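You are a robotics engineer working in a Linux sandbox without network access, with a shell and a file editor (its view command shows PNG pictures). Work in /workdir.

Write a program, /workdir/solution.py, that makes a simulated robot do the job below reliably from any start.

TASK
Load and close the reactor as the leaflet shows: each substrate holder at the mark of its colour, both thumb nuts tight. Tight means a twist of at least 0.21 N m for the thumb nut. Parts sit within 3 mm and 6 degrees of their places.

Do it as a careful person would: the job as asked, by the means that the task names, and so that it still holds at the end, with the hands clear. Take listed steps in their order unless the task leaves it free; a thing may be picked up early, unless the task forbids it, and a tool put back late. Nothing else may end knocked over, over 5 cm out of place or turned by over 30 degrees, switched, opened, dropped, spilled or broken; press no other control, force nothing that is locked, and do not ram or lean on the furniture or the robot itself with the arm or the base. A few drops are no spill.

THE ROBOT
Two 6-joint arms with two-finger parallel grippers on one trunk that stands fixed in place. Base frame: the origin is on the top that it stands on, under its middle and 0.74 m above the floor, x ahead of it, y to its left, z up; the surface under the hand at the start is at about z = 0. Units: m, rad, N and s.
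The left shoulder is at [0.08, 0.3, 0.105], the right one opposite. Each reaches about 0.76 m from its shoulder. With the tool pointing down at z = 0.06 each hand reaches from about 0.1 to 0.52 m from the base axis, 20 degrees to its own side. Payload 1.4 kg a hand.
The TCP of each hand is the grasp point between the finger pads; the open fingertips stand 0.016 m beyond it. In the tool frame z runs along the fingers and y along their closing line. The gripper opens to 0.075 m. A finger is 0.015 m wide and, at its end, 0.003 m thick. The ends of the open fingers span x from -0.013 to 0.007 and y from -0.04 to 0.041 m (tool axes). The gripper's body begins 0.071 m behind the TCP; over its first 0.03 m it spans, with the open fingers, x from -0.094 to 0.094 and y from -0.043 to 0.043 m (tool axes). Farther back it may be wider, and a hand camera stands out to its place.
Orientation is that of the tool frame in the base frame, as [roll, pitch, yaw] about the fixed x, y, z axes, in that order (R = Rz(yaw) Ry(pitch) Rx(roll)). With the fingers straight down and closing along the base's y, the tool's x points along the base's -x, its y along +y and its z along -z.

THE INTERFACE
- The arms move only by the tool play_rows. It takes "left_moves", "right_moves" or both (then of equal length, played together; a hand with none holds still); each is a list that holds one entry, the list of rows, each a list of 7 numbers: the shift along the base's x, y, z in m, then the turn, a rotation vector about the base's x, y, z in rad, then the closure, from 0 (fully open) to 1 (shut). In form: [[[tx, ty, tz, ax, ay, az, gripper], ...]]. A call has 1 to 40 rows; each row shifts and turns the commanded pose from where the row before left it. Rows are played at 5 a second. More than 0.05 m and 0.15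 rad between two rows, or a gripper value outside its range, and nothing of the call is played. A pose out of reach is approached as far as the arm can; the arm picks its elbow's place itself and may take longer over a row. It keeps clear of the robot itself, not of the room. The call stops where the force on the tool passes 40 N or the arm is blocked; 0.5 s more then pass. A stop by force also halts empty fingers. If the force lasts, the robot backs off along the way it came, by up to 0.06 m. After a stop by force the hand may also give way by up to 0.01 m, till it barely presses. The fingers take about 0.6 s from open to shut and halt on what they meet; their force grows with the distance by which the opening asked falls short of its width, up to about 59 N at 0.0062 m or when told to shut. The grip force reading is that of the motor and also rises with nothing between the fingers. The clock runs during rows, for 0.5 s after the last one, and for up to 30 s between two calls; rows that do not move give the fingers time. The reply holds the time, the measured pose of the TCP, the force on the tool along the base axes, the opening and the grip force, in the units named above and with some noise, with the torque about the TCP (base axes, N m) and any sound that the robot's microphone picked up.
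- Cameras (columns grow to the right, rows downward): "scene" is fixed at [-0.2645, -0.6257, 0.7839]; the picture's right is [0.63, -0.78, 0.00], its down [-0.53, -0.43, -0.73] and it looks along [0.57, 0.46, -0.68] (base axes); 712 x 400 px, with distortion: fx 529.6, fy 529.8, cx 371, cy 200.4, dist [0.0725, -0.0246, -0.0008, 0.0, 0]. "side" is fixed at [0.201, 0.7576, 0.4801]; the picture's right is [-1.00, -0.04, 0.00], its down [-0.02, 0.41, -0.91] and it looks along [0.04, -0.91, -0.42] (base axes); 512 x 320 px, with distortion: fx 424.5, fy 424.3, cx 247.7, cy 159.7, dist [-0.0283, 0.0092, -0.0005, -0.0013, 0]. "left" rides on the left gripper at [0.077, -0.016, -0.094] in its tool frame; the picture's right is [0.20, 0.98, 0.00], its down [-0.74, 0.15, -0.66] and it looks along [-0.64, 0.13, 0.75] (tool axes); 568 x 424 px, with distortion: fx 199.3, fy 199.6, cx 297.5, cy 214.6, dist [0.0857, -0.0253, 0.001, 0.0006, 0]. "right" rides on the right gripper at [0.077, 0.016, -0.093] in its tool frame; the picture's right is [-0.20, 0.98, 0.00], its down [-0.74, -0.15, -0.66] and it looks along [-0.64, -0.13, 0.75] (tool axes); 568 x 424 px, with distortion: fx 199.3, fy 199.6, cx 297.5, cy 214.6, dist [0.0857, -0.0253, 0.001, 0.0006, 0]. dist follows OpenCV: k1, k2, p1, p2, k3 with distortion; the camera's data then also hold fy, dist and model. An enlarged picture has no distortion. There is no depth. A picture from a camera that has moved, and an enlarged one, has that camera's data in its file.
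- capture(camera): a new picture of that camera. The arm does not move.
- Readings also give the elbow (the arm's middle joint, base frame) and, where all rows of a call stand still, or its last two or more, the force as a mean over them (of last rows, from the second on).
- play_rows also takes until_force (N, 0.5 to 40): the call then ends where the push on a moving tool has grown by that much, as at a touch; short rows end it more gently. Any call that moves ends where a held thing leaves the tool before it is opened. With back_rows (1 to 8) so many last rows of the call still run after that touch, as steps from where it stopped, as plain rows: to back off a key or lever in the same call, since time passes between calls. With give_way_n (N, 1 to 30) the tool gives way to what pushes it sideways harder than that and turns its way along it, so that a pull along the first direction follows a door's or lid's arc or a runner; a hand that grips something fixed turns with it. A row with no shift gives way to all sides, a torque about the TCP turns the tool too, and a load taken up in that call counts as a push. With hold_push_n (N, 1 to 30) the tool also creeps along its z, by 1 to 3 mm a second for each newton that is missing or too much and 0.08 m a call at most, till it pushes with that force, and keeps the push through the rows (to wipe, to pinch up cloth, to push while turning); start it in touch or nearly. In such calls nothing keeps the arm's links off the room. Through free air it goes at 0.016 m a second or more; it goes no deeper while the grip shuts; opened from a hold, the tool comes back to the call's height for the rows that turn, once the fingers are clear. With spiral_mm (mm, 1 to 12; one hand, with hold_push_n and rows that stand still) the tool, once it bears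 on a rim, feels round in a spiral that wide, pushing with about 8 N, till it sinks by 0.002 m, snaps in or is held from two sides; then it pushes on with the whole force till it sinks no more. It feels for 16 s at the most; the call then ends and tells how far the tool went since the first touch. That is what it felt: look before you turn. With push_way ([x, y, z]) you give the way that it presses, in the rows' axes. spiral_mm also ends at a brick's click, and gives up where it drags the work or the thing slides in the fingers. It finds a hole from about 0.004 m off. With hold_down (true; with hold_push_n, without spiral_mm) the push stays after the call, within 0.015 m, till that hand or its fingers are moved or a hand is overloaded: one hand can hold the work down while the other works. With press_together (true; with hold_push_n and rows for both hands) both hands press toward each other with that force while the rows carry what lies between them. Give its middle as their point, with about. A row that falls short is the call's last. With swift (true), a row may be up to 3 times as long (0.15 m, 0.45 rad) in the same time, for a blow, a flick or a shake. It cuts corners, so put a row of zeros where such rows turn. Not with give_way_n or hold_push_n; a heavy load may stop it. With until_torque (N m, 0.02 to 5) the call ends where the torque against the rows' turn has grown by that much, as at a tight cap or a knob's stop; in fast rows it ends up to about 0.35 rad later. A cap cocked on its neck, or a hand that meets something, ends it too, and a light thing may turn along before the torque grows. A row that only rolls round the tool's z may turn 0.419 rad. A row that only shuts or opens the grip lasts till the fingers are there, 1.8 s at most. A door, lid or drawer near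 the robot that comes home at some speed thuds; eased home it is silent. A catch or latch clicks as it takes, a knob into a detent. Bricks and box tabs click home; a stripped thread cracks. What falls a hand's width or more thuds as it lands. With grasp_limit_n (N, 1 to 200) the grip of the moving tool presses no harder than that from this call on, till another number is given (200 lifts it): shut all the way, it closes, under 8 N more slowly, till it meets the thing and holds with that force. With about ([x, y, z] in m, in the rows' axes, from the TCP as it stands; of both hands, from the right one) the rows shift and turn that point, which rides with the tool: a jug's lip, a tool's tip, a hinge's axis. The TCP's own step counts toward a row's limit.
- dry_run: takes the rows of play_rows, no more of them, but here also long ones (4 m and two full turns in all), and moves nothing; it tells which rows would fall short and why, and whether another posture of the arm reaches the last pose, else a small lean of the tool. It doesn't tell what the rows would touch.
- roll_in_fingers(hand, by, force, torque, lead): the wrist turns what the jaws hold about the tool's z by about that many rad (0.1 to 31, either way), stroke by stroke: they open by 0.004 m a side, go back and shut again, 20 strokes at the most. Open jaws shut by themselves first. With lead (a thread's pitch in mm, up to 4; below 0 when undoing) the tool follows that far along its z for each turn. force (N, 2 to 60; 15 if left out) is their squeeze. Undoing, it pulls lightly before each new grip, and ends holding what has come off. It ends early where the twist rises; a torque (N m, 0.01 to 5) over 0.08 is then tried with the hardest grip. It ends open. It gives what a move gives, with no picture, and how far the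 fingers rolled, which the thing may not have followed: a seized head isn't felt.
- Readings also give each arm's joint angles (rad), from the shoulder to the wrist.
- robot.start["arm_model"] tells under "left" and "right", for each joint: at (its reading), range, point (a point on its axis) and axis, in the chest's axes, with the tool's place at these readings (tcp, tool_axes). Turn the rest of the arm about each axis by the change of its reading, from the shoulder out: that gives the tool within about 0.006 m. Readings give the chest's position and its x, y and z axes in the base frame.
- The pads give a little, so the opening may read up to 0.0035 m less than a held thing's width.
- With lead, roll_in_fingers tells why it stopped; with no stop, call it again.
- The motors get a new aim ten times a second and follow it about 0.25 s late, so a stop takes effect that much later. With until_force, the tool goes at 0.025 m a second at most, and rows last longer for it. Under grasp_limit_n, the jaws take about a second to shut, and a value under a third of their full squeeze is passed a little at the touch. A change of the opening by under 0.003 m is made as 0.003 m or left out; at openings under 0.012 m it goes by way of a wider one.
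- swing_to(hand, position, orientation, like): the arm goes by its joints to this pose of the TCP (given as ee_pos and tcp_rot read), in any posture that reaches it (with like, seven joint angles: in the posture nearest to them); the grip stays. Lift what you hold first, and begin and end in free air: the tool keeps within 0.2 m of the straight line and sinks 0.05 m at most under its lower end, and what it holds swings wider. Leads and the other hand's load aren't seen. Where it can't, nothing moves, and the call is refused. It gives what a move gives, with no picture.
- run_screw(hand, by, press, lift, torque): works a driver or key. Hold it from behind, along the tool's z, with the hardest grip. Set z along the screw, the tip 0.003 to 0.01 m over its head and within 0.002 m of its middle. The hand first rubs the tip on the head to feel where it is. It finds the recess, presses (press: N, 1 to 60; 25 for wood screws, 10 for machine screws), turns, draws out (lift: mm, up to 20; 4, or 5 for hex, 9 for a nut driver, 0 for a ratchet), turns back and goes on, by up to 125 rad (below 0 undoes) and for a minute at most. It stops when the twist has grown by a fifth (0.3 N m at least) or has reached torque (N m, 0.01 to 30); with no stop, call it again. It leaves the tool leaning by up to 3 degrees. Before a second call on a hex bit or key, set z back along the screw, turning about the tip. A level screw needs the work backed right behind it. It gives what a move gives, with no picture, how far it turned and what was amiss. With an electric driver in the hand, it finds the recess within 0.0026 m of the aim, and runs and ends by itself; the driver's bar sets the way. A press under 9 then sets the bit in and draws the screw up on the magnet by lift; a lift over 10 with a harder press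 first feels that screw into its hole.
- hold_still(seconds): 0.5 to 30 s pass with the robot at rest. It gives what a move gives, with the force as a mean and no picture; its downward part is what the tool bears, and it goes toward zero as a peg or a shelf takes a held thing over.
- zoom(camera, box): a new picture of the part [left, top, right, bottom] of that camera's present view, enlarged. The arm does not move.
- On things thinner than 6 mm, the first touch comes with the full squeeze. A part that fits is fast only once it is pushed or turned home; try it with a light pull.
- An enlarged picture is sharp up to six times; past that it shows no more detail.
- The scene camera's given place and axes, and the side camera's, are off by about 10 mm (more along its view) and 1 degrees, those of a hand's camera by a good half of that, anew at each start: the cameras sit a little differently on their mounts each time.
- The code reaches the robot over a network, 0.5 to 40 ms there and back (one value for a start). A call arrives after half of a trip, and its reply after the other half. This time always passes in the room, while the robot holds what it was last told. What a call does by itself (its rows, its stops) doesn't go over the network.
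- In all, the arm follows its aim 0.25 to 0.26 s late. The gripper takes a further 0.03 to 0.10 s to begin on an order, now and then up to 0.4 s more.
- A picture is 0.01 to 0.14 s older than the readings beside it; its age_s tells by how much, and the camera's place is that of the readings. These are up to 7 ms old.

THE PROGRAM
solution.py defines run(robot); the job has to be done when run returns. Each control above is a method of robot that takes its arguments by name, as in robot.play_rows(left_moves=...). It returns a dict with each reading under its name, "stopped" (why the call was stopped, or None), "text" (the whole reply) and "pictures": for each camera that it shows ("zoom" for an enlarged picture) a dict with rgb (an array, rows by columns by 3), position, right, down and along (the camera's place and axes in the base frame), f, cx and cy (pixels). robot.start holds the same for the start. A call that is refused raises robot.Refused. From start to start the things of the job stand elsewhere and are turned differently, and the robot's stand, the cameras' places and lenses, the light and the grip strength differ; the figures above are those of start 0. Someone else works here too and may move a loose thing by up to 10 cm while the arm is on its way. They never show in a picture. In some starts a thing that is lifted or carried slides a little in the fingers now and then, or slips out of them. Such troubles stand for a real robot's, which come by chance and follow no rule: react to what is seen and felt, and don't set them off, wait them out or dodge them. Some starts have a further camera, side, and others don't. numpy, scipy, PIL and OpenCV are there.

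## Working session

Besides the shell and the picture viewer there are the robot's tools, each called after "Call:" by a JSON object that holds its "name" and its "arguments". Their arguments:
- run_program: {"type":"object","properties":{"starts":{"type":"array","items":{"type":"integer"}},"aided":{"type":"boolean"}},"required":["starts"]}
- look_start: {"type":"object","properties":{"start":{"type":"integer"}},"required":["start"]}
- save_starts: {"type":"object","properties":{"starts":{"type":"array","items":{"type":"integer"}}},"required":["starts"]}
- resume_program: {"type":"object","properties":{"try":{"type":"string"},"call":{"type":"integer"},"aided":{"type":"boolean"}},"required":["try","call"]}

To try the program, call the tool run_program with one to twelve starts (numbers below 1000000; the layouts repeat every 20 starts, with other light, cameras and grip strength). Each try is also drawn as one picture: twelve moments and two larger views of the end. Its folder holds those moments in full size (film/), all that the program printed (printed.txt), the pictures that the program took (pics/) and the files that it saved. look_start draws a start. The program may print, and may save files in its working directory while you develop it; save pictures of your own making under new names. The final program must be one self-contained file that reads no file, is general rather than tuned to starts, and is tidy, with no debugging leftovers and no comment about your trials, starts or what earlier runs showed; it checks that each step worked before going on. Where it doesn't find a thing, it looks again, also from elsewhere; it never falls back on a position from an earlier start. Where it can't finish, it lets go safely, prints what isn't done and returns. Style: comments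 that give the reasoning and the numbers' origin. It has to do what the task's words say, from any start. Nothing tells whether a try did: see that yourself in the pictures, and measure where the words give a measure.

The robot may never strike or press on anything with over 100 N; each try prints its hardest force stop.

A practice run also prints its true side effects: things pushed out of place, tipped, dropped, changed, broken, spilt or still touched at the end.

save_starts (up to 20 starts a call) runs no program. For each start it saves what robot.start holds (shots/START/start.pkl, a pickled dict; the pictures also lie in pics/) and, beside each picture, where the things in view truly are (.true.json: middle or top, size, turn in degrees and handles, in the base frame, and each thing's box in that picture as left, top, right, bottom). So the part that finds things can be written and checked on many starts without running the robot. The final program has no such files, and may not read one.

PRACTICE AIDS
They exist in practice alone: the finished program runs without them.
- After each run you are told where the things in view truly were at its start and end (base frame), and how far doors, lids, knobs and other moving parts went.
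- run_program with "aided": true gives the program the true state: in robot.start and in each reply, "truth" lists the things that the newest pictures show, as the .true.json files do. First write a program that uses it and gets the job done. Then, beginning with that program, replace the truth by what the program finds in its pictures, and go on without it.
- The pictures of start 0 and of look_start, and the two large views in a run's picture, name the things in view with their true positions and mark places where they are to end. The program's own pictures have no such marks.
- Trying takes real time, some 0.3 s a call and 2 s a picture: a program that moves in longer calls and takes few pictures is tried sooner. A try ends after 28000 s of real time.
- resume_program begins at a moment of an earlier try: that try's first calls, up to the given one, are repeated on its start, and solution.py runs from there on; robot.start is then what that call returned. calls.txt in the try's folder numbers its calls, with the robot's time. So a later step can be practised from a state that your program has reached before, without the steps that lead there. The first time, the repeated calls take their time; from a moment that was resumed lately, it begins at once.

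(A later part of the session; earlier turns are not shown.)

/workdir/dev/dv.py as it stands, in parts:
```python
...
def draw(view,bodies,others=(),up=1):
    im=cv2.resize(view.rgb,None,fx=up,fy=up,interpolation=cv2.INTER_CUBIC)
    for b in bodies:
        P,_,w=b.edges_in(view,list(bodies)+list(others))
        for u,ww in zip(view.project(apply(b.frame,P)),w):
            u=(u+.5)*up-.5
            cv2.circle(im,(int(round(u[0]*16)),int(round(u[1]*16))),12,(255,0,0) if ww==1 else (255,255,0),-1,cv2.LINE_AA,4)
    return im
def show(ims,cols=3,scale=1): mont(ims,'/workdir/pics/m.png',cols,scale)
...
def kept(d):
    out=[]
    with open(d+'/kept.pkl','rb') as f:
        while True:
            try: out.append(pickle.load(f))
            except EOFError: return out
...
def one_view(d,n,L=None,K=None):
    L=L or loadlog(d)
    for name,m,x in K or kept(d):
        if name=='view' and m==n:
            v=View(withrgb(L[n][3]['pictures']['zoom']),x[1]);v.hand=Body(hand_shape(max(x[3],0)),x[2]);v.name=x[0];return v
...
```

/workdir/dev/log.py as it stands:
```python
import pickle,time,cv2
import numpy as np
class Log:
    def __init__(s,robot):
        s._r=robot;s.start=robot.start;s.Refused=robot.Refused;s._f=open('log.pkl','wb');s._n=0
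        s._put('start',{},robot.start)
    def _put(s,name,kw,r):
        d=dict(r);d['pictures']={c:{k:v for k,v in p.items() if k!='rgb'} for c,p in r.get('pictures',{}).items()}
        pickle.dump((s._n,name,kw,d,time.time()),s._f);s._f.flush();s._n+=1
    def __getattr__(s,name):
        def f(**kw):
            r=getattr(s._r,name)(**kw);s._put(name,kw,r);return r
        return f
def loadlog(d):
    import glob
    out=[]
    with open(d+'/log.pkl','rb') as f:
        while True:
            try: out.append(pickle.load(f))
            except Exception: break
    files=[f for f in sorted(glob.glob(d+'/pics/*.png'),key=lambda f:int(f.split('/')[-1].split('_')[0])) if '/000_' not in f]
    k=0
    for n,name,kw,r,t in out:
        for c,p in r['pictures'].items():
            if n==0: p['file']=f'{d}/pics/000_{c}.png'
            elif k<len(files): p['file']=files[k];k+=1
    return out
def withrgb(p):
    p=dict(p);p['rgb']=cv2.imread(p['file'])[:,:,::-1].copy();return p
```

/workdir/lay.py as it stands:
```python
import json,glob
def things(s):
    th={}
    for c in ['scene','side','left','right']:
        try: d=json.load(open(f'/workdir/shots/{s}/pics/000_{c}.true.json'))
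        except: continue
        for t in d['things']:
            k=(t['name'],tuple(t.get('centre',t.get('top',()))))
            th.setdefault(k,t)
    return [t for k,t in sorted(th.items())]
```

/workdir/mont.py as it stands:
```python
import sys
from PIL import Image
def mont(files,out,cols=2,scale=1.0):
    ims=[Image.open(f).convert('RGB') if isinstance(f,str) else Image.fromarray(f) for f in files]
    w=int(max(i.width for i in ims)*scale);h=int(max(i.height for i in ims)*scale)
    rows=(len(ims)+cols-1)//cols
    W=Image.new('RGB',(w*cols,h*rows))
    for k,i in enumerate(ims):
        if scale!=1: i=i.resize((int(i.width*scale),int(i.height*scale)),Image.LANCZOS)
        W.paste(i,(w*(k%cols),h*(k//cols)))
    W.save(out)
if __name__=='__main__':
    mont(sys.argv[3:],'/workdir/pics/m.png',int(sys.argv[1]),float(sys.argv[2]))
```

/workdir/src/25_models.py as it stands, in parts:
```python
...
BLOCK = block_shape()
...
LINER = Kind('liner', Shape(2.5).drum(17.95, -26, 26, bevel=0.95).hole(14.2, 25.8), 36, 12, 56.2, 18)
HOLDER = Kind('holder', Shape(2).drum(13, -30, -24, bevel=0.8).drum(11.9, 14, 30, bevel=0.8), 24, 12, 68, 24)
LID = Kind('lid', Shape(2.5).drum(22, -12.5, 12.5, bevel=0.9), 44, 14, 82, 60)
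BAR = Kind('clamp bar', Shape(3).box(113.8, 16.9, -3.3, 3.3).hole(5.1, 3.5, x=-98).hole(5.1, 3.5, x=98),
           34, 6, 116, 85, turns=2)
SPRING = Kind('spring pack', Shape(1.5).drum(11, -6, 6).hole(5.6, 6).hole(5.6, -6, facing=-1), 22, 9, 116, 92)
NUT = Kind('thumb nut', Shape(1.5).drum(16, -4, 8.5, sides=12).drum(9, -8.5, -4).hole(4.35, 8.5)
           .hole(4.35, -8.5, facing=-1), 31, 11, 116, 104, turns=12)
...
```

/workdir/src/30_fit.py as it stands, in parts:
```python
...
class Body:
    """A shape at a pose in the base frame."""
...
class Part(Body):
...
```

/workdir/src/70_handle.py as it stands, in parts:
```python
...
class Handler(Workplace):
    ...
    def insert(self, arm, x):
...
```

```bash
cd /workdir; for s in 0; do sed -n '/misfits/,$p' runs/015_start$s/dbg.txt | cut -c1-250 | head -70; done
```

```text
[59 105s] misfits [2.12 0.72 1.96 2.46 1.43 3.14 0.94 6.3  3.09 1.31 1.34 3.66 2.57 1.05 3.43 2.66 1.24 1.52 2.91 1.91 1.66 2.33] paint [[22.    0.    0.  ]
 [ 0.   19.09  0.  ]
 [ 0.    0.   17.31]] [array([ 10.61,   9.15,  -0.77, -68.16,   1.79,  18.11,  -4.86,   2.12,   0.41,   4.14,  -4.81,   0.28,  -1.01,   0.14,  -0.38,   1.39,  -3.6 ,  -0.43]), array([-17.07,   9.54, -10.05,  -2.52, -24.75, -18.79,   4.86,  -2.12,  -1
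[76 130s] gauge [10.34 -1.01  0.    0.    0.   -7.69]
[76 130s] plan left thumb nut inf None
[76 130s] plan right thumb nut 0.4715 (4.999999999999992, array([-0.58,  0.05,  2.19,  0.94,  1.69, -1.39]))
[78 136s] pick thumb nut (0.16312216892016723, 136) [  2.41  -0.67  -0.01   3.42 -16.3    2.11]
[79 139s]   steer 6 left [ 1.81  3.64 -1.97 -1.16  3.66 -2.63] [ 0.67 -0.65 -0.2 ] trim [-0. -4.  4. -3.  1. -5.] F [ 0.3 -0.7 -0.6] [-0.02 -0.03 -0.08]
[80 139s] pick thumb nut (0.1563524792847388, 136) [-0.89  0.91  0.03 -0.06  0.34 -0.2 ]
[81 141s]   steer 4 left [ 2.28 -4.48  2.59 -5.56 -1.34  1.85] [1.14 0.2  0.36] trim [-0. -7.  6. -7.  0. -5.] F [ 0.4  1.1 -0.1] [0.01 0.04 0.03]
[82 142s]   fingers 0 0 44.4
[82 142s] gripped 0 [-0.15 -0.26 13.55] [  89.02    5.15 -996.02]
[83 144s]   steer 5 left [-0.28  8.15 -7.73  6.65 -0.01 -1.28] [ 0.36 -0.34 -0.04] trim [-0. -1.  0. -3.  0. -5.] F [ 0.2 -1.2 -0.6] [-0.01 -0.03 -0.01]
[85 152s]   steer 5 left [-2.59  5.04  1.86  3.29 -6.56 -0.04] [-0.81  0.06 -1.79] trim [ 1. -2. -2.  2. -2. -1.] F [0.4 0.7 0.7] [-0.01 -0.01  0.  ]
[87 152s] sight 0.169 [-2.62 -2.74 12.8 ] [26.  2.] block 0.9518 [-1.35 -0.51 -0.08 -3.72  3.33 -1.69]
[87 152s]  miss [  0.74   1.87 -14.7  -61.85  18.6    0.14] []
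[88 154s]   steer 3 left [-3.89 -0.37  3.16 -0.55 -1.97 -3.4 ] [-0.35 -1.09 -0.61] trim [-2. -3.  0.  1. -4. -4.] F [ 0.4 -0.3  0.1] [-0.01  0.   -0.03]
[90 154s] sight 0.08856 [-3.62 -2.47 12.11] [-9.  3.] block 0.8592 [-1.39  0.01 -0.35 -2.01  3.16  0.39]
[90 154s]  miss [ -0.31  -1.75  -6.55 -33.88  17.59   0.07] []
[91 155s]   steer 3 left [ 5.4  -4.29  3.4  -5.77  6.17  6.81] [0.39 0.89 0.33] trim [ 2. -6.  3. -3.  0.  1.] F [-4.7 -0.1 -1.9] [-0.02 -0.03 -0.02]
[93 155s] sight 0.1372 [-3.34 -2.66 12.29] [-1.  1.] block 0.8515 [-1.21 -0.3   0.16  1.62  2.9  -1.54]
[93 155s]  miss [ 1.1  -2.27 -3.96  4.28  7.99  0.  ] []
[93 155s] NUDGE [ 0.93 -0.31  0.    6.58 -3.81  0.  ]
[94 158s]   steer 6 left [-2.    0.    0.   -2.3  -4.41 -2.  ] [0.53 0.16 0.21] trim [ 2. -6.  3. -4. -3.  1.] F [ 0.2 -0.3  0.3] [ 0.01 -0.01  0.04]
[94 158s]  miss [ 0.72 -1.7  -3.7  10.97 10.32 -0.02] []
[94 158s] NUDGE [ 0.56  0.27  0.   13.13 -0.68 -0.02]
[95 160s]   steer 6 left [-2.    0.    0.    4.67 -0.84  0.  ] [-0.92 -0.75 -0.02] trim [ 2. -6.  3. -1. -3.  1.] F [0.6 0.1 0.6] [0.   0.   0.04]
[95 160s]  miss [-0.87 -2.72 -3.75  9.63 17.2  -0.  ] []
[95 160s] NUDGE [-1.03 -0.76  0.   11.83  6.1  -0.  ]
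[96 162s]   steer 6 left [-2.    0.    2.    3.48  0.93  0.  ] [-1.   -1.08 -0.6 ] trim [ 2. -6.  3.  1. -2.  1.] F [-0.9  0.1 -0.2] [ 0.02 -0.04 -0.01]
[96 162s]  miss [-0.95 -3.07 -4.19 11.39 18.59 -0.  ] []
[96 162s] NUDGE [-1.13 -1.11  0.   13.87  6.22 -0.  ]
[97 165s]   steer 6 left [ 0.    0.    0.   -5.87  1.67  0.  ] [ 1.45  0.   -0.  ] trim [ 2. -6.  3. -3. -1.  1.] F [-2.5 -1.2 -1.1] [-0.01 -0.02  0.  ]
[97 165s]  miss [ 1.77 -1.95 -3.98 16.49  8.39 -0.03] []
[97 165s] NUDGE [ 1.59  0.02  0.   18.87 -3.48 -0.03]
[98 167s]   steer 6 left [-1.    0.    1.   -2.06 -0.39 -2.  ] [ 0.28 -0.22 -0.22] trim [ 2. -6.  3. -4. -1.  1.] F [ 1.8 -0.4 -0.2] [0.04 0.05 0.03]
[98 167s]  miss [ 0.46 -2.17 -4.2  17.47 13.7  -0.03] []
[98 167s]  miss [ 0.46 -2.17 -4.2  17.47 13.7  -0.03] []
[98 167s] DIP
[99 169s]   steer 4 left [-2.   9.9  0.   0.   0.   2. ] [ 0.57 -0.63 -3.28] trim [ 2. -6.  3. -4. -1.  1.] F [1.  0.8 1.5] [-0.05  0.05  0.02]
[101 169s] sight 0.1458 [-3.77 -3.34 11.86] [-35.  -0.] block 0.8325 [-1.57  0.72 -0.19  3.67  1.07  2.19]
[101 169s]  miss [ 0.57 -1.59  3.05 -9.92 -9.58 -0.02] []
[102 169s] SCENE scene
[103 169s] SCENE side
[104 171s]   steer 4 left [ 0.    0.58  2.    1.    2.   -2.  ] [-0.66 -0.46 -0.81] trim [ 2. -6.  3. -4. -1.  1.] F [-0.4  0.  -0.7] [ 0.01 -0.03  0.  ]
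[104 171s]  miss [  0.2   -2.07  -6.71 -18.06  20.46   0.09] []
[104 171s] NUDGE [ -0.14  -2.14   0.   -14.     0.56   0.09]
[105 173s]   steer 6 left [ 0.    0.    0.   -2.8  -1.77  2.  ] [0.69 0.43 0.1 ] trim [ 2. -6.  3. -6. -2.  1.] F [-0.7 -0.1 -2.2] [-0.01 -0.03  0.01]
[105 173s]  miss [ 1.07  0.59 -6.2  -4.32 18.08  0.07] []
[105 173s] NUDGE [ 0.76  0.53  0.   -0.56 -0.38  0.07]
[106 176s]   steer 6 left [-2.    0.    0.    3.71  2.02 -2.  ] [-0.68 -1.18 -0.12] trim [ 2. -6.  3. -4. -1.  1.] F [-1.6 -0.6 -1. ] [ 0.01 -0.01  0.02]
[106 176s]  miss [-0.45 -1.19 -6.4  -9.65 24.18  0.1 ] []
[106 176s] NUDGE [-0.77 -1.25  0.   -5.76  5.24  0.1 ]
[107 178s]   steer 6 left [0.   2.   0.   3.88 3.8  0.  ] [-0.71 -0.8  -0.86] trim [ 2. -6.  3. -1.  2.  1.] F [0.3 0.  0.4] [0.   0.02 0.05]
[107 178s]  miss [-0.49 -0.81 -6.99 -8.1  26.55  0.11] []
[107 178s] NUDGE [-0.85 -0.89  0.   -3.84  5.86  0.11]
[108 180s]   steer 6 left [ 0.   -2.    0.   -1.09  0.77  2.  ] [ 0.3  -0.09  0.65] trim [ 2. -6.  3. -2.  2.  1.] F [-3.   0.  -1.9] [-0.02 -0.06 -0.04]
[108 180s]  miss [ 0.72  0.01 -6.18 -3.75 20.23  0.08] []
[108 180s]  miss [ 0.72  0.01 -6.18 -3.75 20.23  0.08] []
[108 180s] DIP
[109 182s]   steer 4 left [-3. 10.  4. -2. -2. -2.] [ 0.02 -0.72 -4.25] trim [ 2. -6.  3. -2.  2.  1.] F [ 0.  -1.6  1.9] [-0.02  0.03  0.02]
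[111 182s] sight 0.1248 [-3.41 -3.11 12.17] [-5. -0.] block 0.8284 [-1.17  1.1   0.16  7.09 -0.67  2.4 ]
[111 182s]  miss [ 0.04 -0.86  3.51 37.79 -8.67 -0.04] []
[112 182s] SCENE scene
[113 182s] SCENE side
[114 184s]   steer 4 left [-2.   -3.77  0.    0.    0.    0.  ] [ 0.08 -0.7   1.25] trim [ 2. -6.  3. -2.  2.  1.] F [0.5 0.3 0.9] [0.01 0.02 0.  ]
[114 184s]  miss [ 0.56 -1.49 -4.68 32.68 15.85  0.13] []
[115 186s]   steer 3 left [-3.05 -3.62  6.65 -3.2  -2.31 -5.71] [-0.79 -0.8  -0.41] trim [ 0. -8.  7. -4.  1. -3.] F [ 0.8  0.8 -0.3] [-0.05  0.02 -0.02]
[117 186s] sight 0.1306 [-3.94 -2.88 11.82] [75.  2.] block 0.8615 [-0.83  0.16 -0.01  8.41  0.24 -2.59]
[117 186s]  miss [-0.33 -1.07 -6.06 80.17 13.45  0.09] []
```

```bash
cd /workdir && for s in 12; do sed -n '/ plan /,$p' runs/015_start$s/dbg.txt | cut -c1-200 | head -100; done
```

```text
[75 135s] plan left liner 0.4247 (4.999999999999992, array([-0.09,  0.18,  1.89,  1.03,  1.47,  1.48]))
[75 135s] plan right liner 6.796 (50.000000000000036, array([ 1.02,  0.99,  0.8 ,  0.49,  1.38, -0.12]))
[78 142s] pick liner (0.9764666905274262, 103) [1.37 0.29 0.51 4.22 7.63 1.77]
[79 145s]   steer 7 left [-4.26  0.13  4.24 -0.9  -3.81 -2.79] [-0.94  0.63 -0.84] trim [-1. -2. -4.  6. -1. -0.] F [0.2 0.3 0. ] [0.02 0.01 0.01]
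[80 145s] pick liner (0.974060190263493, 104) [-0.7   0.83 -0.1   0.02  1.04  0.02]
[81 147s]   steer 5 left [-0.73 -0.85  2.45 -2.89  1.23 -3.27] [-0.16  0.42 -0.42] trim [-1. -2. -3.  4. -1. -3.] F [-0.8 -1.1 -1.3] [ 0.03  0.03 -0.02]
[82 149s]   fingers 0 0.0349 56.1
[82 149s] gripped 0.0349 [-1.79  0.09 30.76] [  88.5     0.51 -996.08]
[83 151s]   steer 5 left [ -2.62   1.24 -13.43   7.26  -1.99  -0.62] [2.05 0.66 3.08] trim [ -1.  -1. -12.  10.  -1.  -3.] F [-0.9  0.2 -1.3] [-0.02 -0.01  0.02]
[85 157s]   steer 5 left [ 0.57 -8.84 21.71 -5.58 -0.96  2.38] [-2.64  2.03 -2.13] trim [ -2. -10.  -9.   4.  -1.  -1.] F [ 1.8 -0.9 -0.5] [ 0.    0.02 -0.01]
[87 157s] sight 0.9167 [-2.82 -0.07 30.51] [89. -1.] block 0.9576 [-2.63  0.57 -0.51  0.29  2.57 -2.5 ]
[87 157s]  miss [ -5.82   1.87 -14.83   3.85   7.78  -0.01] [([0.339, -0.037, 0.096], 1)]
[88 159s]   steer 3 left [ 2.45  4.35  0.85  1.34 -2.36 -4.41] [-1.58 -0.51 -1.91] trim [-1. -7. -8.  5. -1. -4.] F [ 0.1  0.2 -0.9] [0.   0.01 0.  ]
[90 159s] sight 0.9259 [-2.8  -0.08 30.52] [88. -0.] block 0.9638 [-2.35  0.67 -0.21 -0.73  2.58 -2.34]
[90 159s]  miss [-1.96  0.13 -6.66 10.56 15.03 -0.04] [([0.335, -0.035, 0.088], 1)]
[90 159s] NUDGE [-1.46 -0.35  0.   -0.77  3.19 -0.04]
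[91 162s]   steer 6 left [ 2.    0.   -2.    0.75  5.16  2.  ] [ 0.18 -0.16  0.23] trim [-1. -7. -8.  5.  2. -4.] F [ 1.2  0.4 -0.2] [0.   0.02 0.02]
[91 162s]  miss [-0.07  0.5  -6.68 15.83  4.75 -0.04] [([0.333, -0.036, 0.088], 1)]
[91 162s]  miss [-0.07  0.5  -6.68 15.83  4.75 -0.04] [([0.333, -0.036, 0.088], 1)]
[91 162s] DIP 0
[92 164s]   steer 4 left [ 0.   12.79  0.    2.    0.    0.  ] [-0.3   0.36 -5.2 ] trim [-1. -7. -8.  5.  2. -4.] F [-3.3  2.5 -2.5] [-0.01 -0.01 -0.01]
[94 164s] sight 0.985 [-2.91 -0.06 30.45] [94. -1.] block 0.9585 [-2.16  1.21 -0.63  0.95  3.41 -0.16]
[94 164s]  miss [ 0.26  0.35  1.36 -0.94 -6.44 -0.  ] [([0.333, -0.036, 0.08], 0)]
[95 166s]   steer 4 left [ -2.   -13.84   2.    -2.     0.     0.  ] [0.59 0.54 5.1 ] trim [-1. -7. -8.  5.  2. -4.] F [ 0.4 -0.2 -3.6] [-0.11  0.04 -0.03]
[95 166s]  miss [ 1.08  1.61 -0.9  -0.28 -5.73 -0.  ] [([0.333, -0.036, 0.08], 0)]
[96 167s]   steer 3 left [  0.2  -10.61  -1.88   3.09   1.65   0.23] [-0.16  0.34  4.63] trim [ -1. -14. -10.   7.   4.  -4.] F [ 1.  -1.  -2.4] [-0.1  -0.03  0.04]
[98 167s] sight 0.7932 [-2.27 -0.27 29.04] [98. -5.] block 0.9654 [-1.52  1.81 -0.39  1.42  2.26 -0.27]
[98 167s]  miss [ 0.33  0.75 -0.18 -1.15 -2.14 -0.  ] [([0.333, -0.035, 0.08], 1)]
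[99 169s]   steer 3 left [-1.67 -9.65 -2.71  2.82  0.56 -1.56] [0.45 0.58 4.55] trim [ -1. -21. -12.   9.   4.  -4.] F [ 3.3 -3.6 -2.3] [-0.08  0.09  0.02]
[101 169s] sight 0.8417 [-2.25 -0.28 29.05] [98. -6.] block 0.9552 [-1.59  1.88 -0.15  1.93  2.07  0.56]
[101 169s]  miss [ 0.33  0.71 -0.16  1.55  0.7  -0.  ] [([0.333, -0.035, 0.08], 1)]
[102 171s]   steer 3 left [-1.57 -9.48 -3.    1.84  0.57 -3.5 ] [0.56 0.39 4.57] trim [ -1. -27. -12.   9.   4.  -4.] F [-0.6  0.8 -6.2] [-0.04  0.03  0.01]
[104 171s] sight 0.9077 [-2.11 -0.36 29.16] [107. -12.] block 0.966 [-1.83  2.12  0.09  2.3   3.28  2.55]
[104 171s]  miss [ 0.34  0.59 -0.09 -8.04  0.2   0.03] [([0.333, -0.035, 0.08], 1)]
[105 173s]   steer 3 left [ 1.04 20.1  -9.39  7.02 -2.21  4.48] [ 0.12 -1.04 -5.51] trim [  0. -13. -18.  14.   2.  -1.] F [ 0.1 -0.5 -1.9] [-0.03  0.01  0.01]
[107 173s] sight 0.9503 [-1.88 -0.48 29.32] [113. -16.] block 0.9718 [-1.49  1.33 -0.19 -1.16  4.52  1.5 ]
[107 173s]  miss [ -0.66  -0.55 -10.89   8.47  24.39  -0.07] [([0.334, -0.034, 0.091], 3)]
[108 175s]   steer 3 left [-0.36  7.82  7.61 -7.88 -3.72 -2.87] [-0.22 -0.39 -4.84] trim [ -0.  -8. -18.   9.  -1.  -1.] F [-1.8  1.1 -1.6] [ 0.01 -0.02  0.  ]
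[110 175s] sight 0.8975 [-1.84 -0.48 29.35] [114. -17.] block 0.9672 [-1.61  0.84 -0.3  -2.5   4.8   1.47]
[110 175s]  miss [ -1.07  -0.36 -10.02   7.69  16.82  -0.08] [([0.334, -0.034, 0.09], 3)]
[111 177s]   steer 3 left [-0.52  2.5  12.53 -3.82 -0.89  1.72] [-1.22  1.33 -4.36] trim [-0. -6. -9.  6. -1. -1.] F [ 0.1  0.2 -0.8] [ 0.04  0.   -0.01]
[113 177s] sight 0.9082 [-1.85 -0.48 29.34] [116. -17.] block 0.9686 [-1.65  0.75  0.06 -3.3   3.35 -0.54]
[113 177s]  miss [-2.07  1.93 -9.05 13.08 16.65 -0.1 ] [([0.335, -0.036, 0.089], 3)]
[114 179s]   steer 3 left [-0.85  0.36 -7.12  7.67 -1.87 -2.92] [-0.18  0.17  1.74] trim [ -0.  -6. -14.  11.  -1.  -1.] F [ 0.9 -1.2 -0.9] [-0.03  0.01  0.02]
[116 179s] sight 0.8834 [-1.56 -0.15 29.49] [ 77. -18.] block 0.9568 [-1.55  0.93  0.61 -2.69  3.2   1.86]
[116 179s]  miss [ 0.23  1.68 -2.56 42.74 -7.03 -0.12] [([0.334, -0.035, 0.082], 3)]
[117 181s]   steer 3 left [ -0.13   0.55   7.25 -12.23   3.81  -0.43] [ 1.39 -0.38 -2.12] trim [-0. -6. -9.  3.  1. -1.] F [-2.8  2.3 -3.3] [-0.05  0.02 -0.01]
[119 181s] sight 0.8574 [-1.83 -0.5  29.36] [115. -17.] block 0.9723 [-2.5   0.65 -0.54 -2.31  4.27 -2.73]
[119 181s]  miss [ -0.22  -1.35  -8.39 -25.08  21.01   0.06] [([0.333, -0.033, 0.088], 2)]
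[120 183s]   steer 3 left [-3.71  0.78 -1.58  6.71 -5.52 -3.73] [-0.41  1.25  0.27] trim [ -3.  -5. -10.   8.  -2.  -4.] F [ 3.7 -3.1  1.2] [ 0.04 -0.02  0.02]
[122 183s] sight 0.8978 [-1.84 -0.49 29.35] [114. -16.] block 0.9623 [-1.91  0.94 -0.46 -1.38  4.09  0.44]
[122 183s]  miss [-0.78  1.91 -4.61 10.72 16.87 -0.07] [([0.334, -0.036, 0.084], 3)]
[122 183s] NUDGE [-0.41  1.56  0.    2.93  8.62 -0.07]
[123 185s]   steer 6 left [ 2.    0.    0.   -4.14  4.99  2.  ] [ 0.68 -0.66 -0.18] trim [ -3.  -5. -10.   5.   1.  -4.] F [-1.9 -0.7 -0.9] [-0.03  0.01  0.04]
[123 185s]  miss [ 0.65 -0.28 -4.4   5.34  9.89 -0.04] [([0.332, -0.034, 0.084], 2)]
[123 185s] DIP 1
[124 187s]   steer 4 left [ 1.   13.25  2.    2.    0.    0.  ] [-0.98  0.42 -5.92] trim [ -3.  -5. -10.   5.   1.  -4.] F [-2.   0.6 -0.7] [ 0.03 -0.05  0.02]
[126 187s] sight 0.8918 [-1.97 -0.44 29.26] [119. -17.] block 0.9621 [-1.37  1.99 -0.88  0.52  3.87  1.82]
[126 187s]  miss [ 0.39  0.35  0.64 -5.57  3.5   0.02] [([0.333, -0.035, 0.079], 2)]
[127 189s]   steer 4 left [  0.   -11.87  -2.     2.     0.     0.  ] [-0.09  0.01  5.27] trim [ -3.  -5. -10.   5.   1.  -4.] F [ 0.1 -0.5 -3.7] [-0.13  0.05  0.01]
[127 189s]  miss [ 0.36  0.78 -0.71 -3.52  5.69  0.02] [([0.333, -0.035, 0.079], 2)]
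[128 191s]   steer 3 left [-2.1  -7.56 -6.01  5.4  -2.7  -2.64] [0.33 0.2  4.74] trim [ -4. -10. -10.   5.  -1.  -6.] F [-4.2  0.8 -5.4] [-0.07 -0.03  0.  ]
[130 191s] sight 0.9097 [-1.48 -0.66 28.75] [128. -21.] block 0.9608 [-1.43  2.05 -0.76  1.64  3.97  2.88]
[130 191s]  miss [ 0.36  0.53  0.01 -8.11  5.08  0.04] [([0.333, -0.035, 0.079], 2)]
[131 193s]   steer 3 left [ 1.76 -7.14 -6.37  6.89  2.27  2.48] [-0.39 -0.17  4.31] trim [ -3. -15. -15.   9.   1.  -4.] F [ 2.8 -3.7 -2.1] [-0.04  0.05  0.02]
[133 193s] sight 0.9113 [-1.41 -0.69 28.79] [124. -20.] block 0.9604 [-0.96  2.01 -0.19  1.33  1.98  1.93]
[133 193s]  miss [ 0.37  0.65 -0.06  9.5   0.39 -0.02] [([0.333, -0.034, 0.079], 3)]
[134 195s]   steer 3 left [  1.18  -5.21 -11.91  10.1    3.92  -0.19] [ 0.27 -0.14  4.9 ] trim [ -2. -19. -23.  17.   3.  -4.] F [ 0.3 -1.9 -4.7] [-0.13 -0.01  0.01]
[136 195s] sight 0.8853 [-1.41 -0.71 28.8 ] [122. -18.] block 0.9733 [-1.38  2.05 -0.19  1.3   3.47  1.74]
[136 195s]  miss [ 0.35  0.7  -0.11  9.35  3.14 -0.03] [([0.333, -0.034, 0.079], 3)]
[137 197s]   steer 3 left [-0.95 -2.99 -9.73  9.75  0.85 -0.22] [0.34 0.37 3.6 ] trim [ -2. -19. -30.  23.   4.  -4.] F [-0.9  1.4 -3.6] [-0.09 -0.02 -0.03]
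[139 197s] sight 0.8364 [-1.3  -0.78 28.88] [106.  -8.] block 0.9591 [-1.36  1.45 -0.    1.54  1.33  1.42]
[139 197s]  miss [ 0.34  1.12 -1.1  25.95  6.29 -0.02] [([0.333, -0.034, 0.08], 3)]
[140 199s]   steer 3 left [  2.65  14.83  17.69 -18.24  -3.97   0.74] [ -0.83  -1.48 -10.18] trim [ -0.  -9. -18.  11.   1.  -4.] F [-4.4  3.  -3.9] [-0.05 -0.04 -0.01]
[142 199s] sight 0.8419 [-1.45 -0.65 28.77] [121. -20.] block 0.9732 [-2.87 -0.41 -0.19 -3.11  3.87 -1.2 ]
[142 199s]  miss [ -2.6   -2.61 -15.78  -8.3   20.38  -0.03] [([0.336, -0.032, 0.095], 2)]
[143 201s]   steer 3 left [ 0.32  3.89 11.49 -3.75 -0.93  3.67] [-1.27  0.93 -4.64] trim [ -0.  -6. -10.   8.   1.  -4.] F [ 0.5 -0.3 -1.5] [0.01 0.   0.01]
[145 201s] sight 0.8627 [-1.45 -0.63 28.76] [123. -21.] block 0.9732 [-2.63  0.22 -0.03 -2.12  2.6  -2.8 ]
[145 201s]  miss [-1.36  2.5  -9.44 14.41 17.14 -0.07] [([0.335, -0.036, 0.089], 4)]
[146 203s]   steer 3 left [ -1.27   2.34 -10.89   5.79  -1.31  -1.35] [ 1.06 -0.6   2.04] trim [ -0.  -6. -17.  12.   1.  -4.] F [ 0.4  0.3 -1.3] [-0.06  0.03 -0.02]
[148 203s] sight 0.923 [-1.44 -0.65 28.77] [124. -20.] block 0.9628 [-2.72  0.56 -0.14 -0.98  2.81 -2.47]
[148 203s]  miss [ 1.08  0.28 -2.99  6.5   9.32 -0.03] [([0.332, -0.034, 0.082], 3)]
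[148 203s] NUDGE [ 0.89 -0.36  0.    1.43  3.91 -0.03]
[149 205s]   steer 6 left [ 0.    0.    4.   -8.12  1.65  3.  ] [ 1.02 -0.52 -0.98] trim [ -0.  -6. -17.   6.   2.  -4.] F [ 2.5 -2.1 -0.2] [-0.02  0.02 -0.01]
[149 205s]  miss [ 1.41  0.04 -3.96  5.93  8.96 -0.03] [([0.332, -0.034, 0.083], 3)]
[149 205s] NUDGE [ 1.29 -0.67  0.   -0.8   1.78 -0.03]
[150 208s]   steer 6 left [ 0.    0.    3.   -3.91 -1.13  5.  ] [ 0.23 -0.37 -0.65] trim [ -0.  -6. -17.   4.   1.  -4.] F [ 0.   0.2 -1.9] [-0.03  0.    0.02]
[150 208s]  miss [ 0.31  0.28 -4.66  6.68 14.54 -0.03] [([0.333, -0.034, 0.084], 3)]
[150 208s]  miss [ 0.31  0.28 -4.66  6.68 14.54 -0.03] [([0.333, -0.034, 0.084], 3)]
[150 208s] DIP 2
[151 210s]   steer 4 left [ 0.   10.88  7.   -3.    0.    0.  ] [-0.65  0.7  -6.23] trim [ -0.  -6. -17.   4.   1.  -4.] F [-1.4  1.2 -0.1] [-0.01  0.   -0.03]
[153 210s] sight 0.9106 [-1.34 -0.65 28.84] [115. -20.] block 0.9628 [-2.71  0.59 -0.81  0.25  3.07 -1.25]
[153 210s]  miss [ 0.2   0.69  0.16  6.47  1.08 -0.02] [([0.333, -0.034, 0.079], 2)]
[154 212s]   steer 4 left [ -1.   -14.85   2.    -2.     0.     0.  ] [0.25 0.27 5.46] trim [ -0.  -6. -17.   4.   1.  -4.] F [ 0.7 -1.5 -3.9] [-0.1   0.08 -0.02]
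[154 212s]  miss [ 0.57  1.03 -0.5   6.46  1.07 -0.02] [([0.333, -0.034, 0.079], 2)]
[155 213s]   steer 3 left [-1.5  -7.41 -3.98  6.55  1.81 -0.7 ] [0.18 1.03 3.8 ] trim [ -0. -11. -20.   8.   2.  -4.] F [ 2.3 -3.5 -0.6] [-0.03  0.02  0.04]
[157 213s] sight 0.8721 [-1.26 -0.68 28.69] [116. -21.] block 0.9509 [-2.32  0.9   0.24  0.34  0.85 -2.46]
[157 213s]  miss [ 0.26  0.77 -0.1   5.83  1.01 -0.  ] [([0.333, -0.034, 0.079], 2)]
[158 215s]   steer 3 left [  2.29 -10.19  -4.25   7.01   3.45  -1.87] [-1.    0.27  4.87] trim [ -0. -18. -23.  13.   5.  -4.] F [ 0.5 -1.1 -3.7] [-0.09  0.01  0.02]
[160 215s] sight 0.8801 [-1.27 -0.69 28.68] [113. -21.] block 0.9586 [-0.83  1.83  0.32 -0.39  1.21  1.36]
```

```bash
cd /workdir && sed -n '/ plan /,$p' runs/015_start6/dbg.txt | grep -v sight | grep -A3 -E 'DIP|WOBBLE' | cut -c1-200 | head -50; echo; grep -B32 Traceback runs/015_start6/dbg.txt | cut -c1-200
```

```text
[112 201s] DIP 0
[113 203s]   steer 4 left [  2.    16.14 -12.     3.     2.     3.  ] [ 0.34 -1.53 -4.56] trim [ -1.   3. -15.   9.  -1.  -1.] F [-5.   7.3 -1. ] [-0.27 -0.25  0.16]
[115 203s]  miss [ 0.02  0.48  1.41 -5.15 -1.73  0.05] []
[116 205s]   steer 4 left [ -2.    -4.82 -14.    11.     0.     2.  ] [0.8  0.55 5.78] trim [ -1.   3. -15.   9.  -1.  -1.] F [ 0.7  0.4 -2.6] [-0.12  0.03  0.01]
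--
[129 220s] DIP 1
[130 222s]   steer 4 left [ 0.   11.17 10.   -6.    2.    0.  ] [ 0.09  0.45 -7.97] trim [ -3.   1. -28.  12.   1.  -5.] F [ 2.3 -3.9  3.3] [ 0.11  0.09 -0.01]
[132 222s]  miss [  0.2    0.91  -1.07  10.3  -23.1    0.05] [([0.289, -0.149, 0.081], 2)]
[133 224s]   steer 4 left [  0.     5.17 -12.    13.    -2.     0.  ] [-0.67  0.4   0.7 ] trim [ -3.   1. -28.  12.   1.  -5.] F [-1.5  0.5 -2.1] [-0.07  0.03  0.  ]
--
[135 229s] DIP 2
[136 231s]   steer 4 left [ 2.   12.32 -3.    0.    2.    0.  ] [-0.23 -0.78 -5.08] trim [ -3.   1. -28.  17.   2.  -5.] F [-0.4  0.   0.1] [0.02 0.02 0.02]
[138 231s]  miss [  0.32   0.48   1.62  34.01 -10.33  -0.24] [([0.289, -0.148, 0.079], 2)]
[139 233s]   steer 4 left [ 0.   -5.85 -7.    5.   -2.    0.  ] [-0.25 -0.2   4.69] trim [ -3.   1. -28.  17.   2.  -5.] F [ 3.9 -6.5  0. ] [ 0.02  0.01 -0.01]
--
[165 252s] DIP 3
[166 254s]   steer 4 left [ 0.   10.91 10.   -3.    2.    0.  ] [-0.33  1.   -7.93] trim [ -1.   5. -37.  15.   1.  -4.] F [ 2.5 -1.7  1.7] [ 0.06  0.   -0.01]
[168 254s]  miss [  0.15   1.05  -1.54   6.39 -18.86   0.06] [([0.289, -0.149, 0.081], 2)]
[169 256s]   steer 4 left [ 2.   -2.84  9.    0.   -2.    0.  ] [-2.07  0.67 -1.04] trim [ -1.   5. -37.  15.   1.  -4.] F [-4.6  4.7 -2.9] [ 0.   -0.07  0.01]
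--
[181 279s] DIP 4
[182 281s]   steer 4 left [0.   8.31 2.   0.   2.   0.  ] [ 0.1   0.4  -4.59] trim [  1.   2. -32.  20.  -2.  -3.] F [ 0.  -0.4  0.5] [ 0.03  0.03 -0.02]
[184 281s]  miss [ 0.2   0.54  1.54 39.94 -9.09 -0.18] []
[185 283s]   steer 4 left [  0.    -5.83 -10.     8.     0.     0.  ] [-0.08  0.06  5.26] trim [  1.   2. -32.  20.  -2.  -3.] F [ 1.7 -0.4 -2.5] [-0.07  0.    0.  ]
--
[201 295s] DIP 5
[202 296s]   steer 4 left [ 0.   15.52  2.    2.    1.    0.  ] [-0.23  0.62 -7.92] trim [ -2.   0. -37.  23.  -8.  -5.] F [-1.1  1.6 -2.5] [ 0.    0.   -0.02]
[204 296s]  miss [ 0.33  0.97 -1.61  8.11  5.58 -0.08] [([0.288, -0.149, 0.081], 2)]
[205 299s]   steer 4 left [ 0.    1.17  5.   -2.    0.    0.  ] [-0.23  0.33 -1.89] trim [ -2.   0. -37.  23.  -8.  -5.] F [ 1.  -2.  -1.4] [ 0.01 -0.01  0.05]
--
[207 303s] DIP 6
[208 305s]   steer 4 left [-1.   10.87  9.   -7.    2.    0.  ] [ 0.74  0.38 -7.53] trim [ -2.   0. -37.  28.  -0.  -5.] F [-0.7  0.8 -0.8] [0.   0.   0.01]
[210 305s]  miss [ 0.25  0.81 -0.27 51.86 -4.89 -0.21] []
[211 307s]   steer 4 left [ 1.    1.18 -6.    0.    0.    0.  ] [ 0.19 -1.08  1.15] trim [ -2.   0. -37.  28.  -0.  -5.] F [-1.7  2.  -1.4] [-0.08 -0.04  0.  ]
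--
[231 323s] DIP 7
[232 325s]   steer 4 left [  1.    15.92 -12.     3.     3.     0.  ] [ 0.81 -1.14 -4.54] trim [ -1.  16. -40.  40.   1.  -6.] F [-1.3  1.7 -0.1] [ 0.03 -0.03 -0.01]
[234 325s]  miss [  0.7    0.35   1.35   7.62 -20.79  -0.06] [([0.288, -0.149, 0.08], 0)]
[235 327s]   steer 4 left [  0.    -2.84 -12.    11.     0.     0.  ] [-0.32  0.4   4.3 ] trim [ -1.  16. -40.  40.   1.  -6.] F [ 5.7 -7.5  3.6] [0.12 0.05 0.  ]
--
[257 347s] DIP 8
[258 350s]   steer 4 left [  1.    11.92  10.   -10.     1.     0.  ] [ 0.03 -0.53 -8.1 ] trim [ -2.  16. -33.  26.   3.  -6.] F [-2.1  3.5  1.1] [ 0.11 -0.06  0.03]
[260 350s]  miss [ 1.21 -1.81 -2.29 -2.27 -2.09  0.02] [([0.287, -0.147, 0.082], 1)]
[261 352s]   steer 4 left [-1.   -7.92 -3.   -2.   -1.    0.  ] [ 0.78 -0.53  4.65] trim [ -2.  16. -33.  26.   3.  -6.] F [-0.8  0.3 -1. ] [-0.03  0.02  0.02]
--
[291 370s] DIP 9
[292 372s]   steer 4 left [2.  7.4 0.  6.  8.  2. ] [-0.57  1.18 -4.28] trim [-10.   6. -40.  40. -18. -10.] F [-0.2 -2.8  0.4] [ 0.03 -0.06  0.  ]
[294 372s]  miss [ -0.13   0.29   2.71   6.77 -17.63   0.05] [([0.289, -0.149, 0.079], 0)]
[294 372s]  miss [ -0.13   0.29   2.71   6.77 -17.63   0.05] [([0.289, -0.149, 0.079], 0)]
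--

[274 361s]   steer 3 left [ -3.06  -4.36 -18.02  11.64  -8.79  -0.45] [ 0.39 -0.27  7.38] trim [ -4.  14. -40.  40.  -8.  -5.] F [ 1.4 -4.   1. ] [ 0.08 -0.08  0.02]
[276 361s] sight 0.9474 [-4.45  0.13 31.69] [271.  -4.] block 0.8479 [ 0.23 -1.02  1.36 -5.3   6.69  0.87]
[276 361s]  miss [-0.5   0.13  2.94 -5.44  4.32  0.01] [([0.289, -0.149, 0.079], 1)]
[277 362s]   steer 3 left [ -4.34  -6.1  -15.53   7.2   -5.06  -3.9 ] [ 1.61 -0.01  7.31] trim [ -7.  14. -40.  40. -12.  -8.] F [-0.7  0.3 -2.9] [-0.07 -0.06  0.04]
[279 362s] sight 0.9468 [-4.44  0.12 31.7 ] [271.  -4.] block 0.8361 [-0.31 -1.11  1.88 -6.33  6.94  0.76]
[279 362s]  miss [-0.5   0.12  2.91 -7.27  1.03  0.04] [([0.289, -0.149, 0.079], 1)]
[280 364s]   steer 3 left [ -1.63  -6.52 -18.25  10.73  -4.44  -3.24] [ 0.3 -0.3  8.1] trim [ -8.   9. -40.  40. -15. -10.] F [ 1.7 -5.  -1.4] [ 0.01 -0.08  0.05]
[282 364s] sight 0.9593 [-4.42  0.1  31.71] [271.  -4.] block 0.8281 [ 0.37 -0.93  1.67 -6.23  7.27  2.37]
[282 364s]  miss [-0.51  0.14  2.92 -5.82  0.65  0.04] [([0.289, -0.149, 0.079], 1)]
[283 366s]   steer 3 left [ -3.13  -4.39 -23.67  12.86  -4.24   0.18] [ 1.37 -0.41  8.5 ] trim [-10.   6. -40.  40. -18. -10.] F [-4.2  3.4 -7. ] [-0.07 -0.11 -0.01]
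[285 366s] sight 0.9665 [-4.37  0.05 31.75] [269.  -3.] block 0.8372 [ 0.06 -0.54  0.97 -4.75  7.92  2.3 ]
[285 366s]  miss [-0.48  0.18  2.76 -2.42  1.66  0.01] [([0.289, -0.149, 0.079], 0)]
[286 368s]   steer 3 left [ -0.7   -3.3  -23.64  13.98   1.     4.48] [ 0.93 -0.43  7.5 ] trim [-10.   6. -40.  40. -18. -10.] F [-3.2  3.3 -3.4] [-0.43 -0.27  0.07]
[288 368s] sight 0.9612 [-4.4   0.09 31.73] [270.  -3.] block 0.8413 [ 0.04 -0.26  1.13 -4.01  7.26  2.74]
[288 368s]  miss [-0.55  0.23  2.63 -1.14 -1.85  0.02] [([0.289, -0.149, 0.079], 0)]
[289 370s]   steer 3 left [ -0.08   0.05 -29.59  14.12   2.71   3.91] [ 1.42 -1.19  7.38] trim [-10.   6. -40.  40. -18. -10.] F [-10.4  12.8  -8.9] [-0.47 -0.33  0.18]
[291 370s] sight 0.9606 [-4.39  0.09 31.73] [271.  -3.] block 0.8341 [-0.76  0.83  1.53 -2.64 10.18  2.19]
[291 370s]  miss [-0.54  0.24  2.62 -0.07 -0.99  0.  ] []
[291 370s] DIP 9
[292 372s]   steer 4 left [2.  7.4 0.  6.  8.  2. ] [-0.57  1.18 -4.28] trim [-10.   6. -40.  40. -18. -10.] F [-0.2 -2.8  0.4] [ 0.03 -0.06  0.  ]
[294 372s] sight 0.9626 [-4.3   0.17 31.78] [264.  -9.] block 0.9325 [ 0.08 -0.98  1.29 -5.09  5.59  0.55]
[294 372s]  miss [ -0.13   0.29   2.71   6.77 -17.63   0.05] [([0.289, -0.149, 0.079], 0)]
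[294 372s]  miss [ -0.13   0.29   2.71   6.77 -17.63   0.05] [([0.289, -0.149, 0.079], 0)]
[295 374s]   steer 5 left [ 6.12 21.27 -0.68 -5.6  18.78  4.23] [  0.66  -1.08 -11.19] trim [-10.   6. -40.  40. -18. -10.] F [ 3.6 -3.9  4. ] [ 0.09 -0.04  0.04]
[295 374s]  miss [ 0.83  0.6   3.4  23.9  -5.21 -0.11] []
[295 374s] WOBBLE
[296 379s]   steer 18 left [  0.06  -9.27 -16.58  20.19  27.96   9.65] [2.66 3.37 5.94] trim [-10.   6. -40.  40. -18. -10.] F [-5.9  4.6 -4.9] [-0.24 -0.01  0.01]
[296 379s]  miss [  4.92   4.71   9.2   13.42 -23.94   0.05] []
[297 381s]   steer 5 left [ 6.01 17.63  5.26  0.06 32.14  7.59] [  1.01   1.86 -12.51] trim [-10.   6. -40.  40. -18. -10.] F [-0.4 -0.4  1.4] [ 0.04  0.04 -0.04]
[297 381s]  miss [  6.59   8.79   8.47  38.59 -11.07  -0.16] []
[297 381s] WOBBLE
[298 384s] REPLY play_rows stopped in row 13 (left hand): the force on the tool passed its limit at 40 N (the readings are from after the stop); the commanded pose is now the measured one ['stops so f
[298 384s] Traceback (most recent call last):
```

```bash
cd /workdir && cat > dev/c4.py <<'E'
import sys;sys.path.insert(0,'/workdir/dev')
from dv import *
d='runs/015_start6';L=loadlog(d);K=kept(d)
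for n in (292,295,296,297,298): print(n,L[n][3]['left_joint angles'],L[n][3]['left_width'],L[n][3]['left_contact_force'])
print(L[298][3]['text'][-700:])
ims=[]
def sightim(d,n,L,K):
    kind,pf,bf=[x for nm,c,x in K if nm=='sight' and c==n][0];v=one_view(d,n,L,K);k={k.name:k for k in (LINER,HOLDER,LID,BAR,SPRING,NUT)}[kind]
    return v.rgb,draw(v,[Part(k,pf),Body(BLOCK,bf),v.hand])
ims+=sightim(d,294,L,K)
d='runs/015_start12';L=loadlog(d);K=kept(d);ims+=sightim(d,94,L,K)
print([i.shape for i in ims]);show(ims,2,1)
E
python dev/c4.py; ls runs/015_start6/film
```

```text
292 [0.953, 0.824, 0.0, 0.752, 1.389, 1.292, 1.845] 0.0348 [-0.2, -2.8, 0.4]
295 [0.955, 0.777, 0.0, 0.841, 1.325, 1.292, 1.848] 0.0348 [3.6, -3.9, 4.0]
296 [0.963, 0.82, 0.0, 0.789, 1.354, 1.283, 1.845] 0.0351 [-5.9, 4.6, -4.9]
297 [0.969, 0.784, 0.0, 0.855, 1.295, 1.279, 1.848] 0.0351 [-0.4, -0.4, 1.4]
298 [0.974, 0.859, 0.0, 0.712, 1.386, 1.297, 1.81] 0.0354 [-2.5, 3.3, -1.4]
ft_elbow: [0.184, 0.1179, 0.278]
right_ee_pos: [0.2149, -0.429, 0.2373]
right_tcp_rot: [3.138, 0.394, 2.44]
right_contact_force: [-1.1, 0.5, -0.1]
right_moment: [0.03, -0.01, -0.01]
right_width: 0.0751
right_finger_force: 0.0
right_joint angles: [-0.698, -0.349, 0.0, 1.651, 1.445, 1.569, 0.003]
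right_elbow: [0.0059, -0.2551, 0.353]
left joints allow a turn about the tool's z of: [0.349, -0.175]
chest position: [0.0001, 0.0002, 0.1052]
chest axes: [[1.0, 0.0, 0.0], [0.0, 1.0, 0.0], [0.0, 0.0, 1.0]]
stops so far: 1, the hardest at 40 N
stopped in row 13 (left hand): the force on the tool passed its limit at 40 N (the readings are from after the stop); the commanded pose is now the measured one
[(421, 568, 3), (421, 568, 3), (421, 568, 3), (421, 568, 3)]
00_0s.png
01_22s.png
02_48s.png
03_69s.png
04_95s.png
05_128s.png
06_153s.png
07_199s.png
08_235s.png
09_277s.png
10_345s.png
11_384s.png
```

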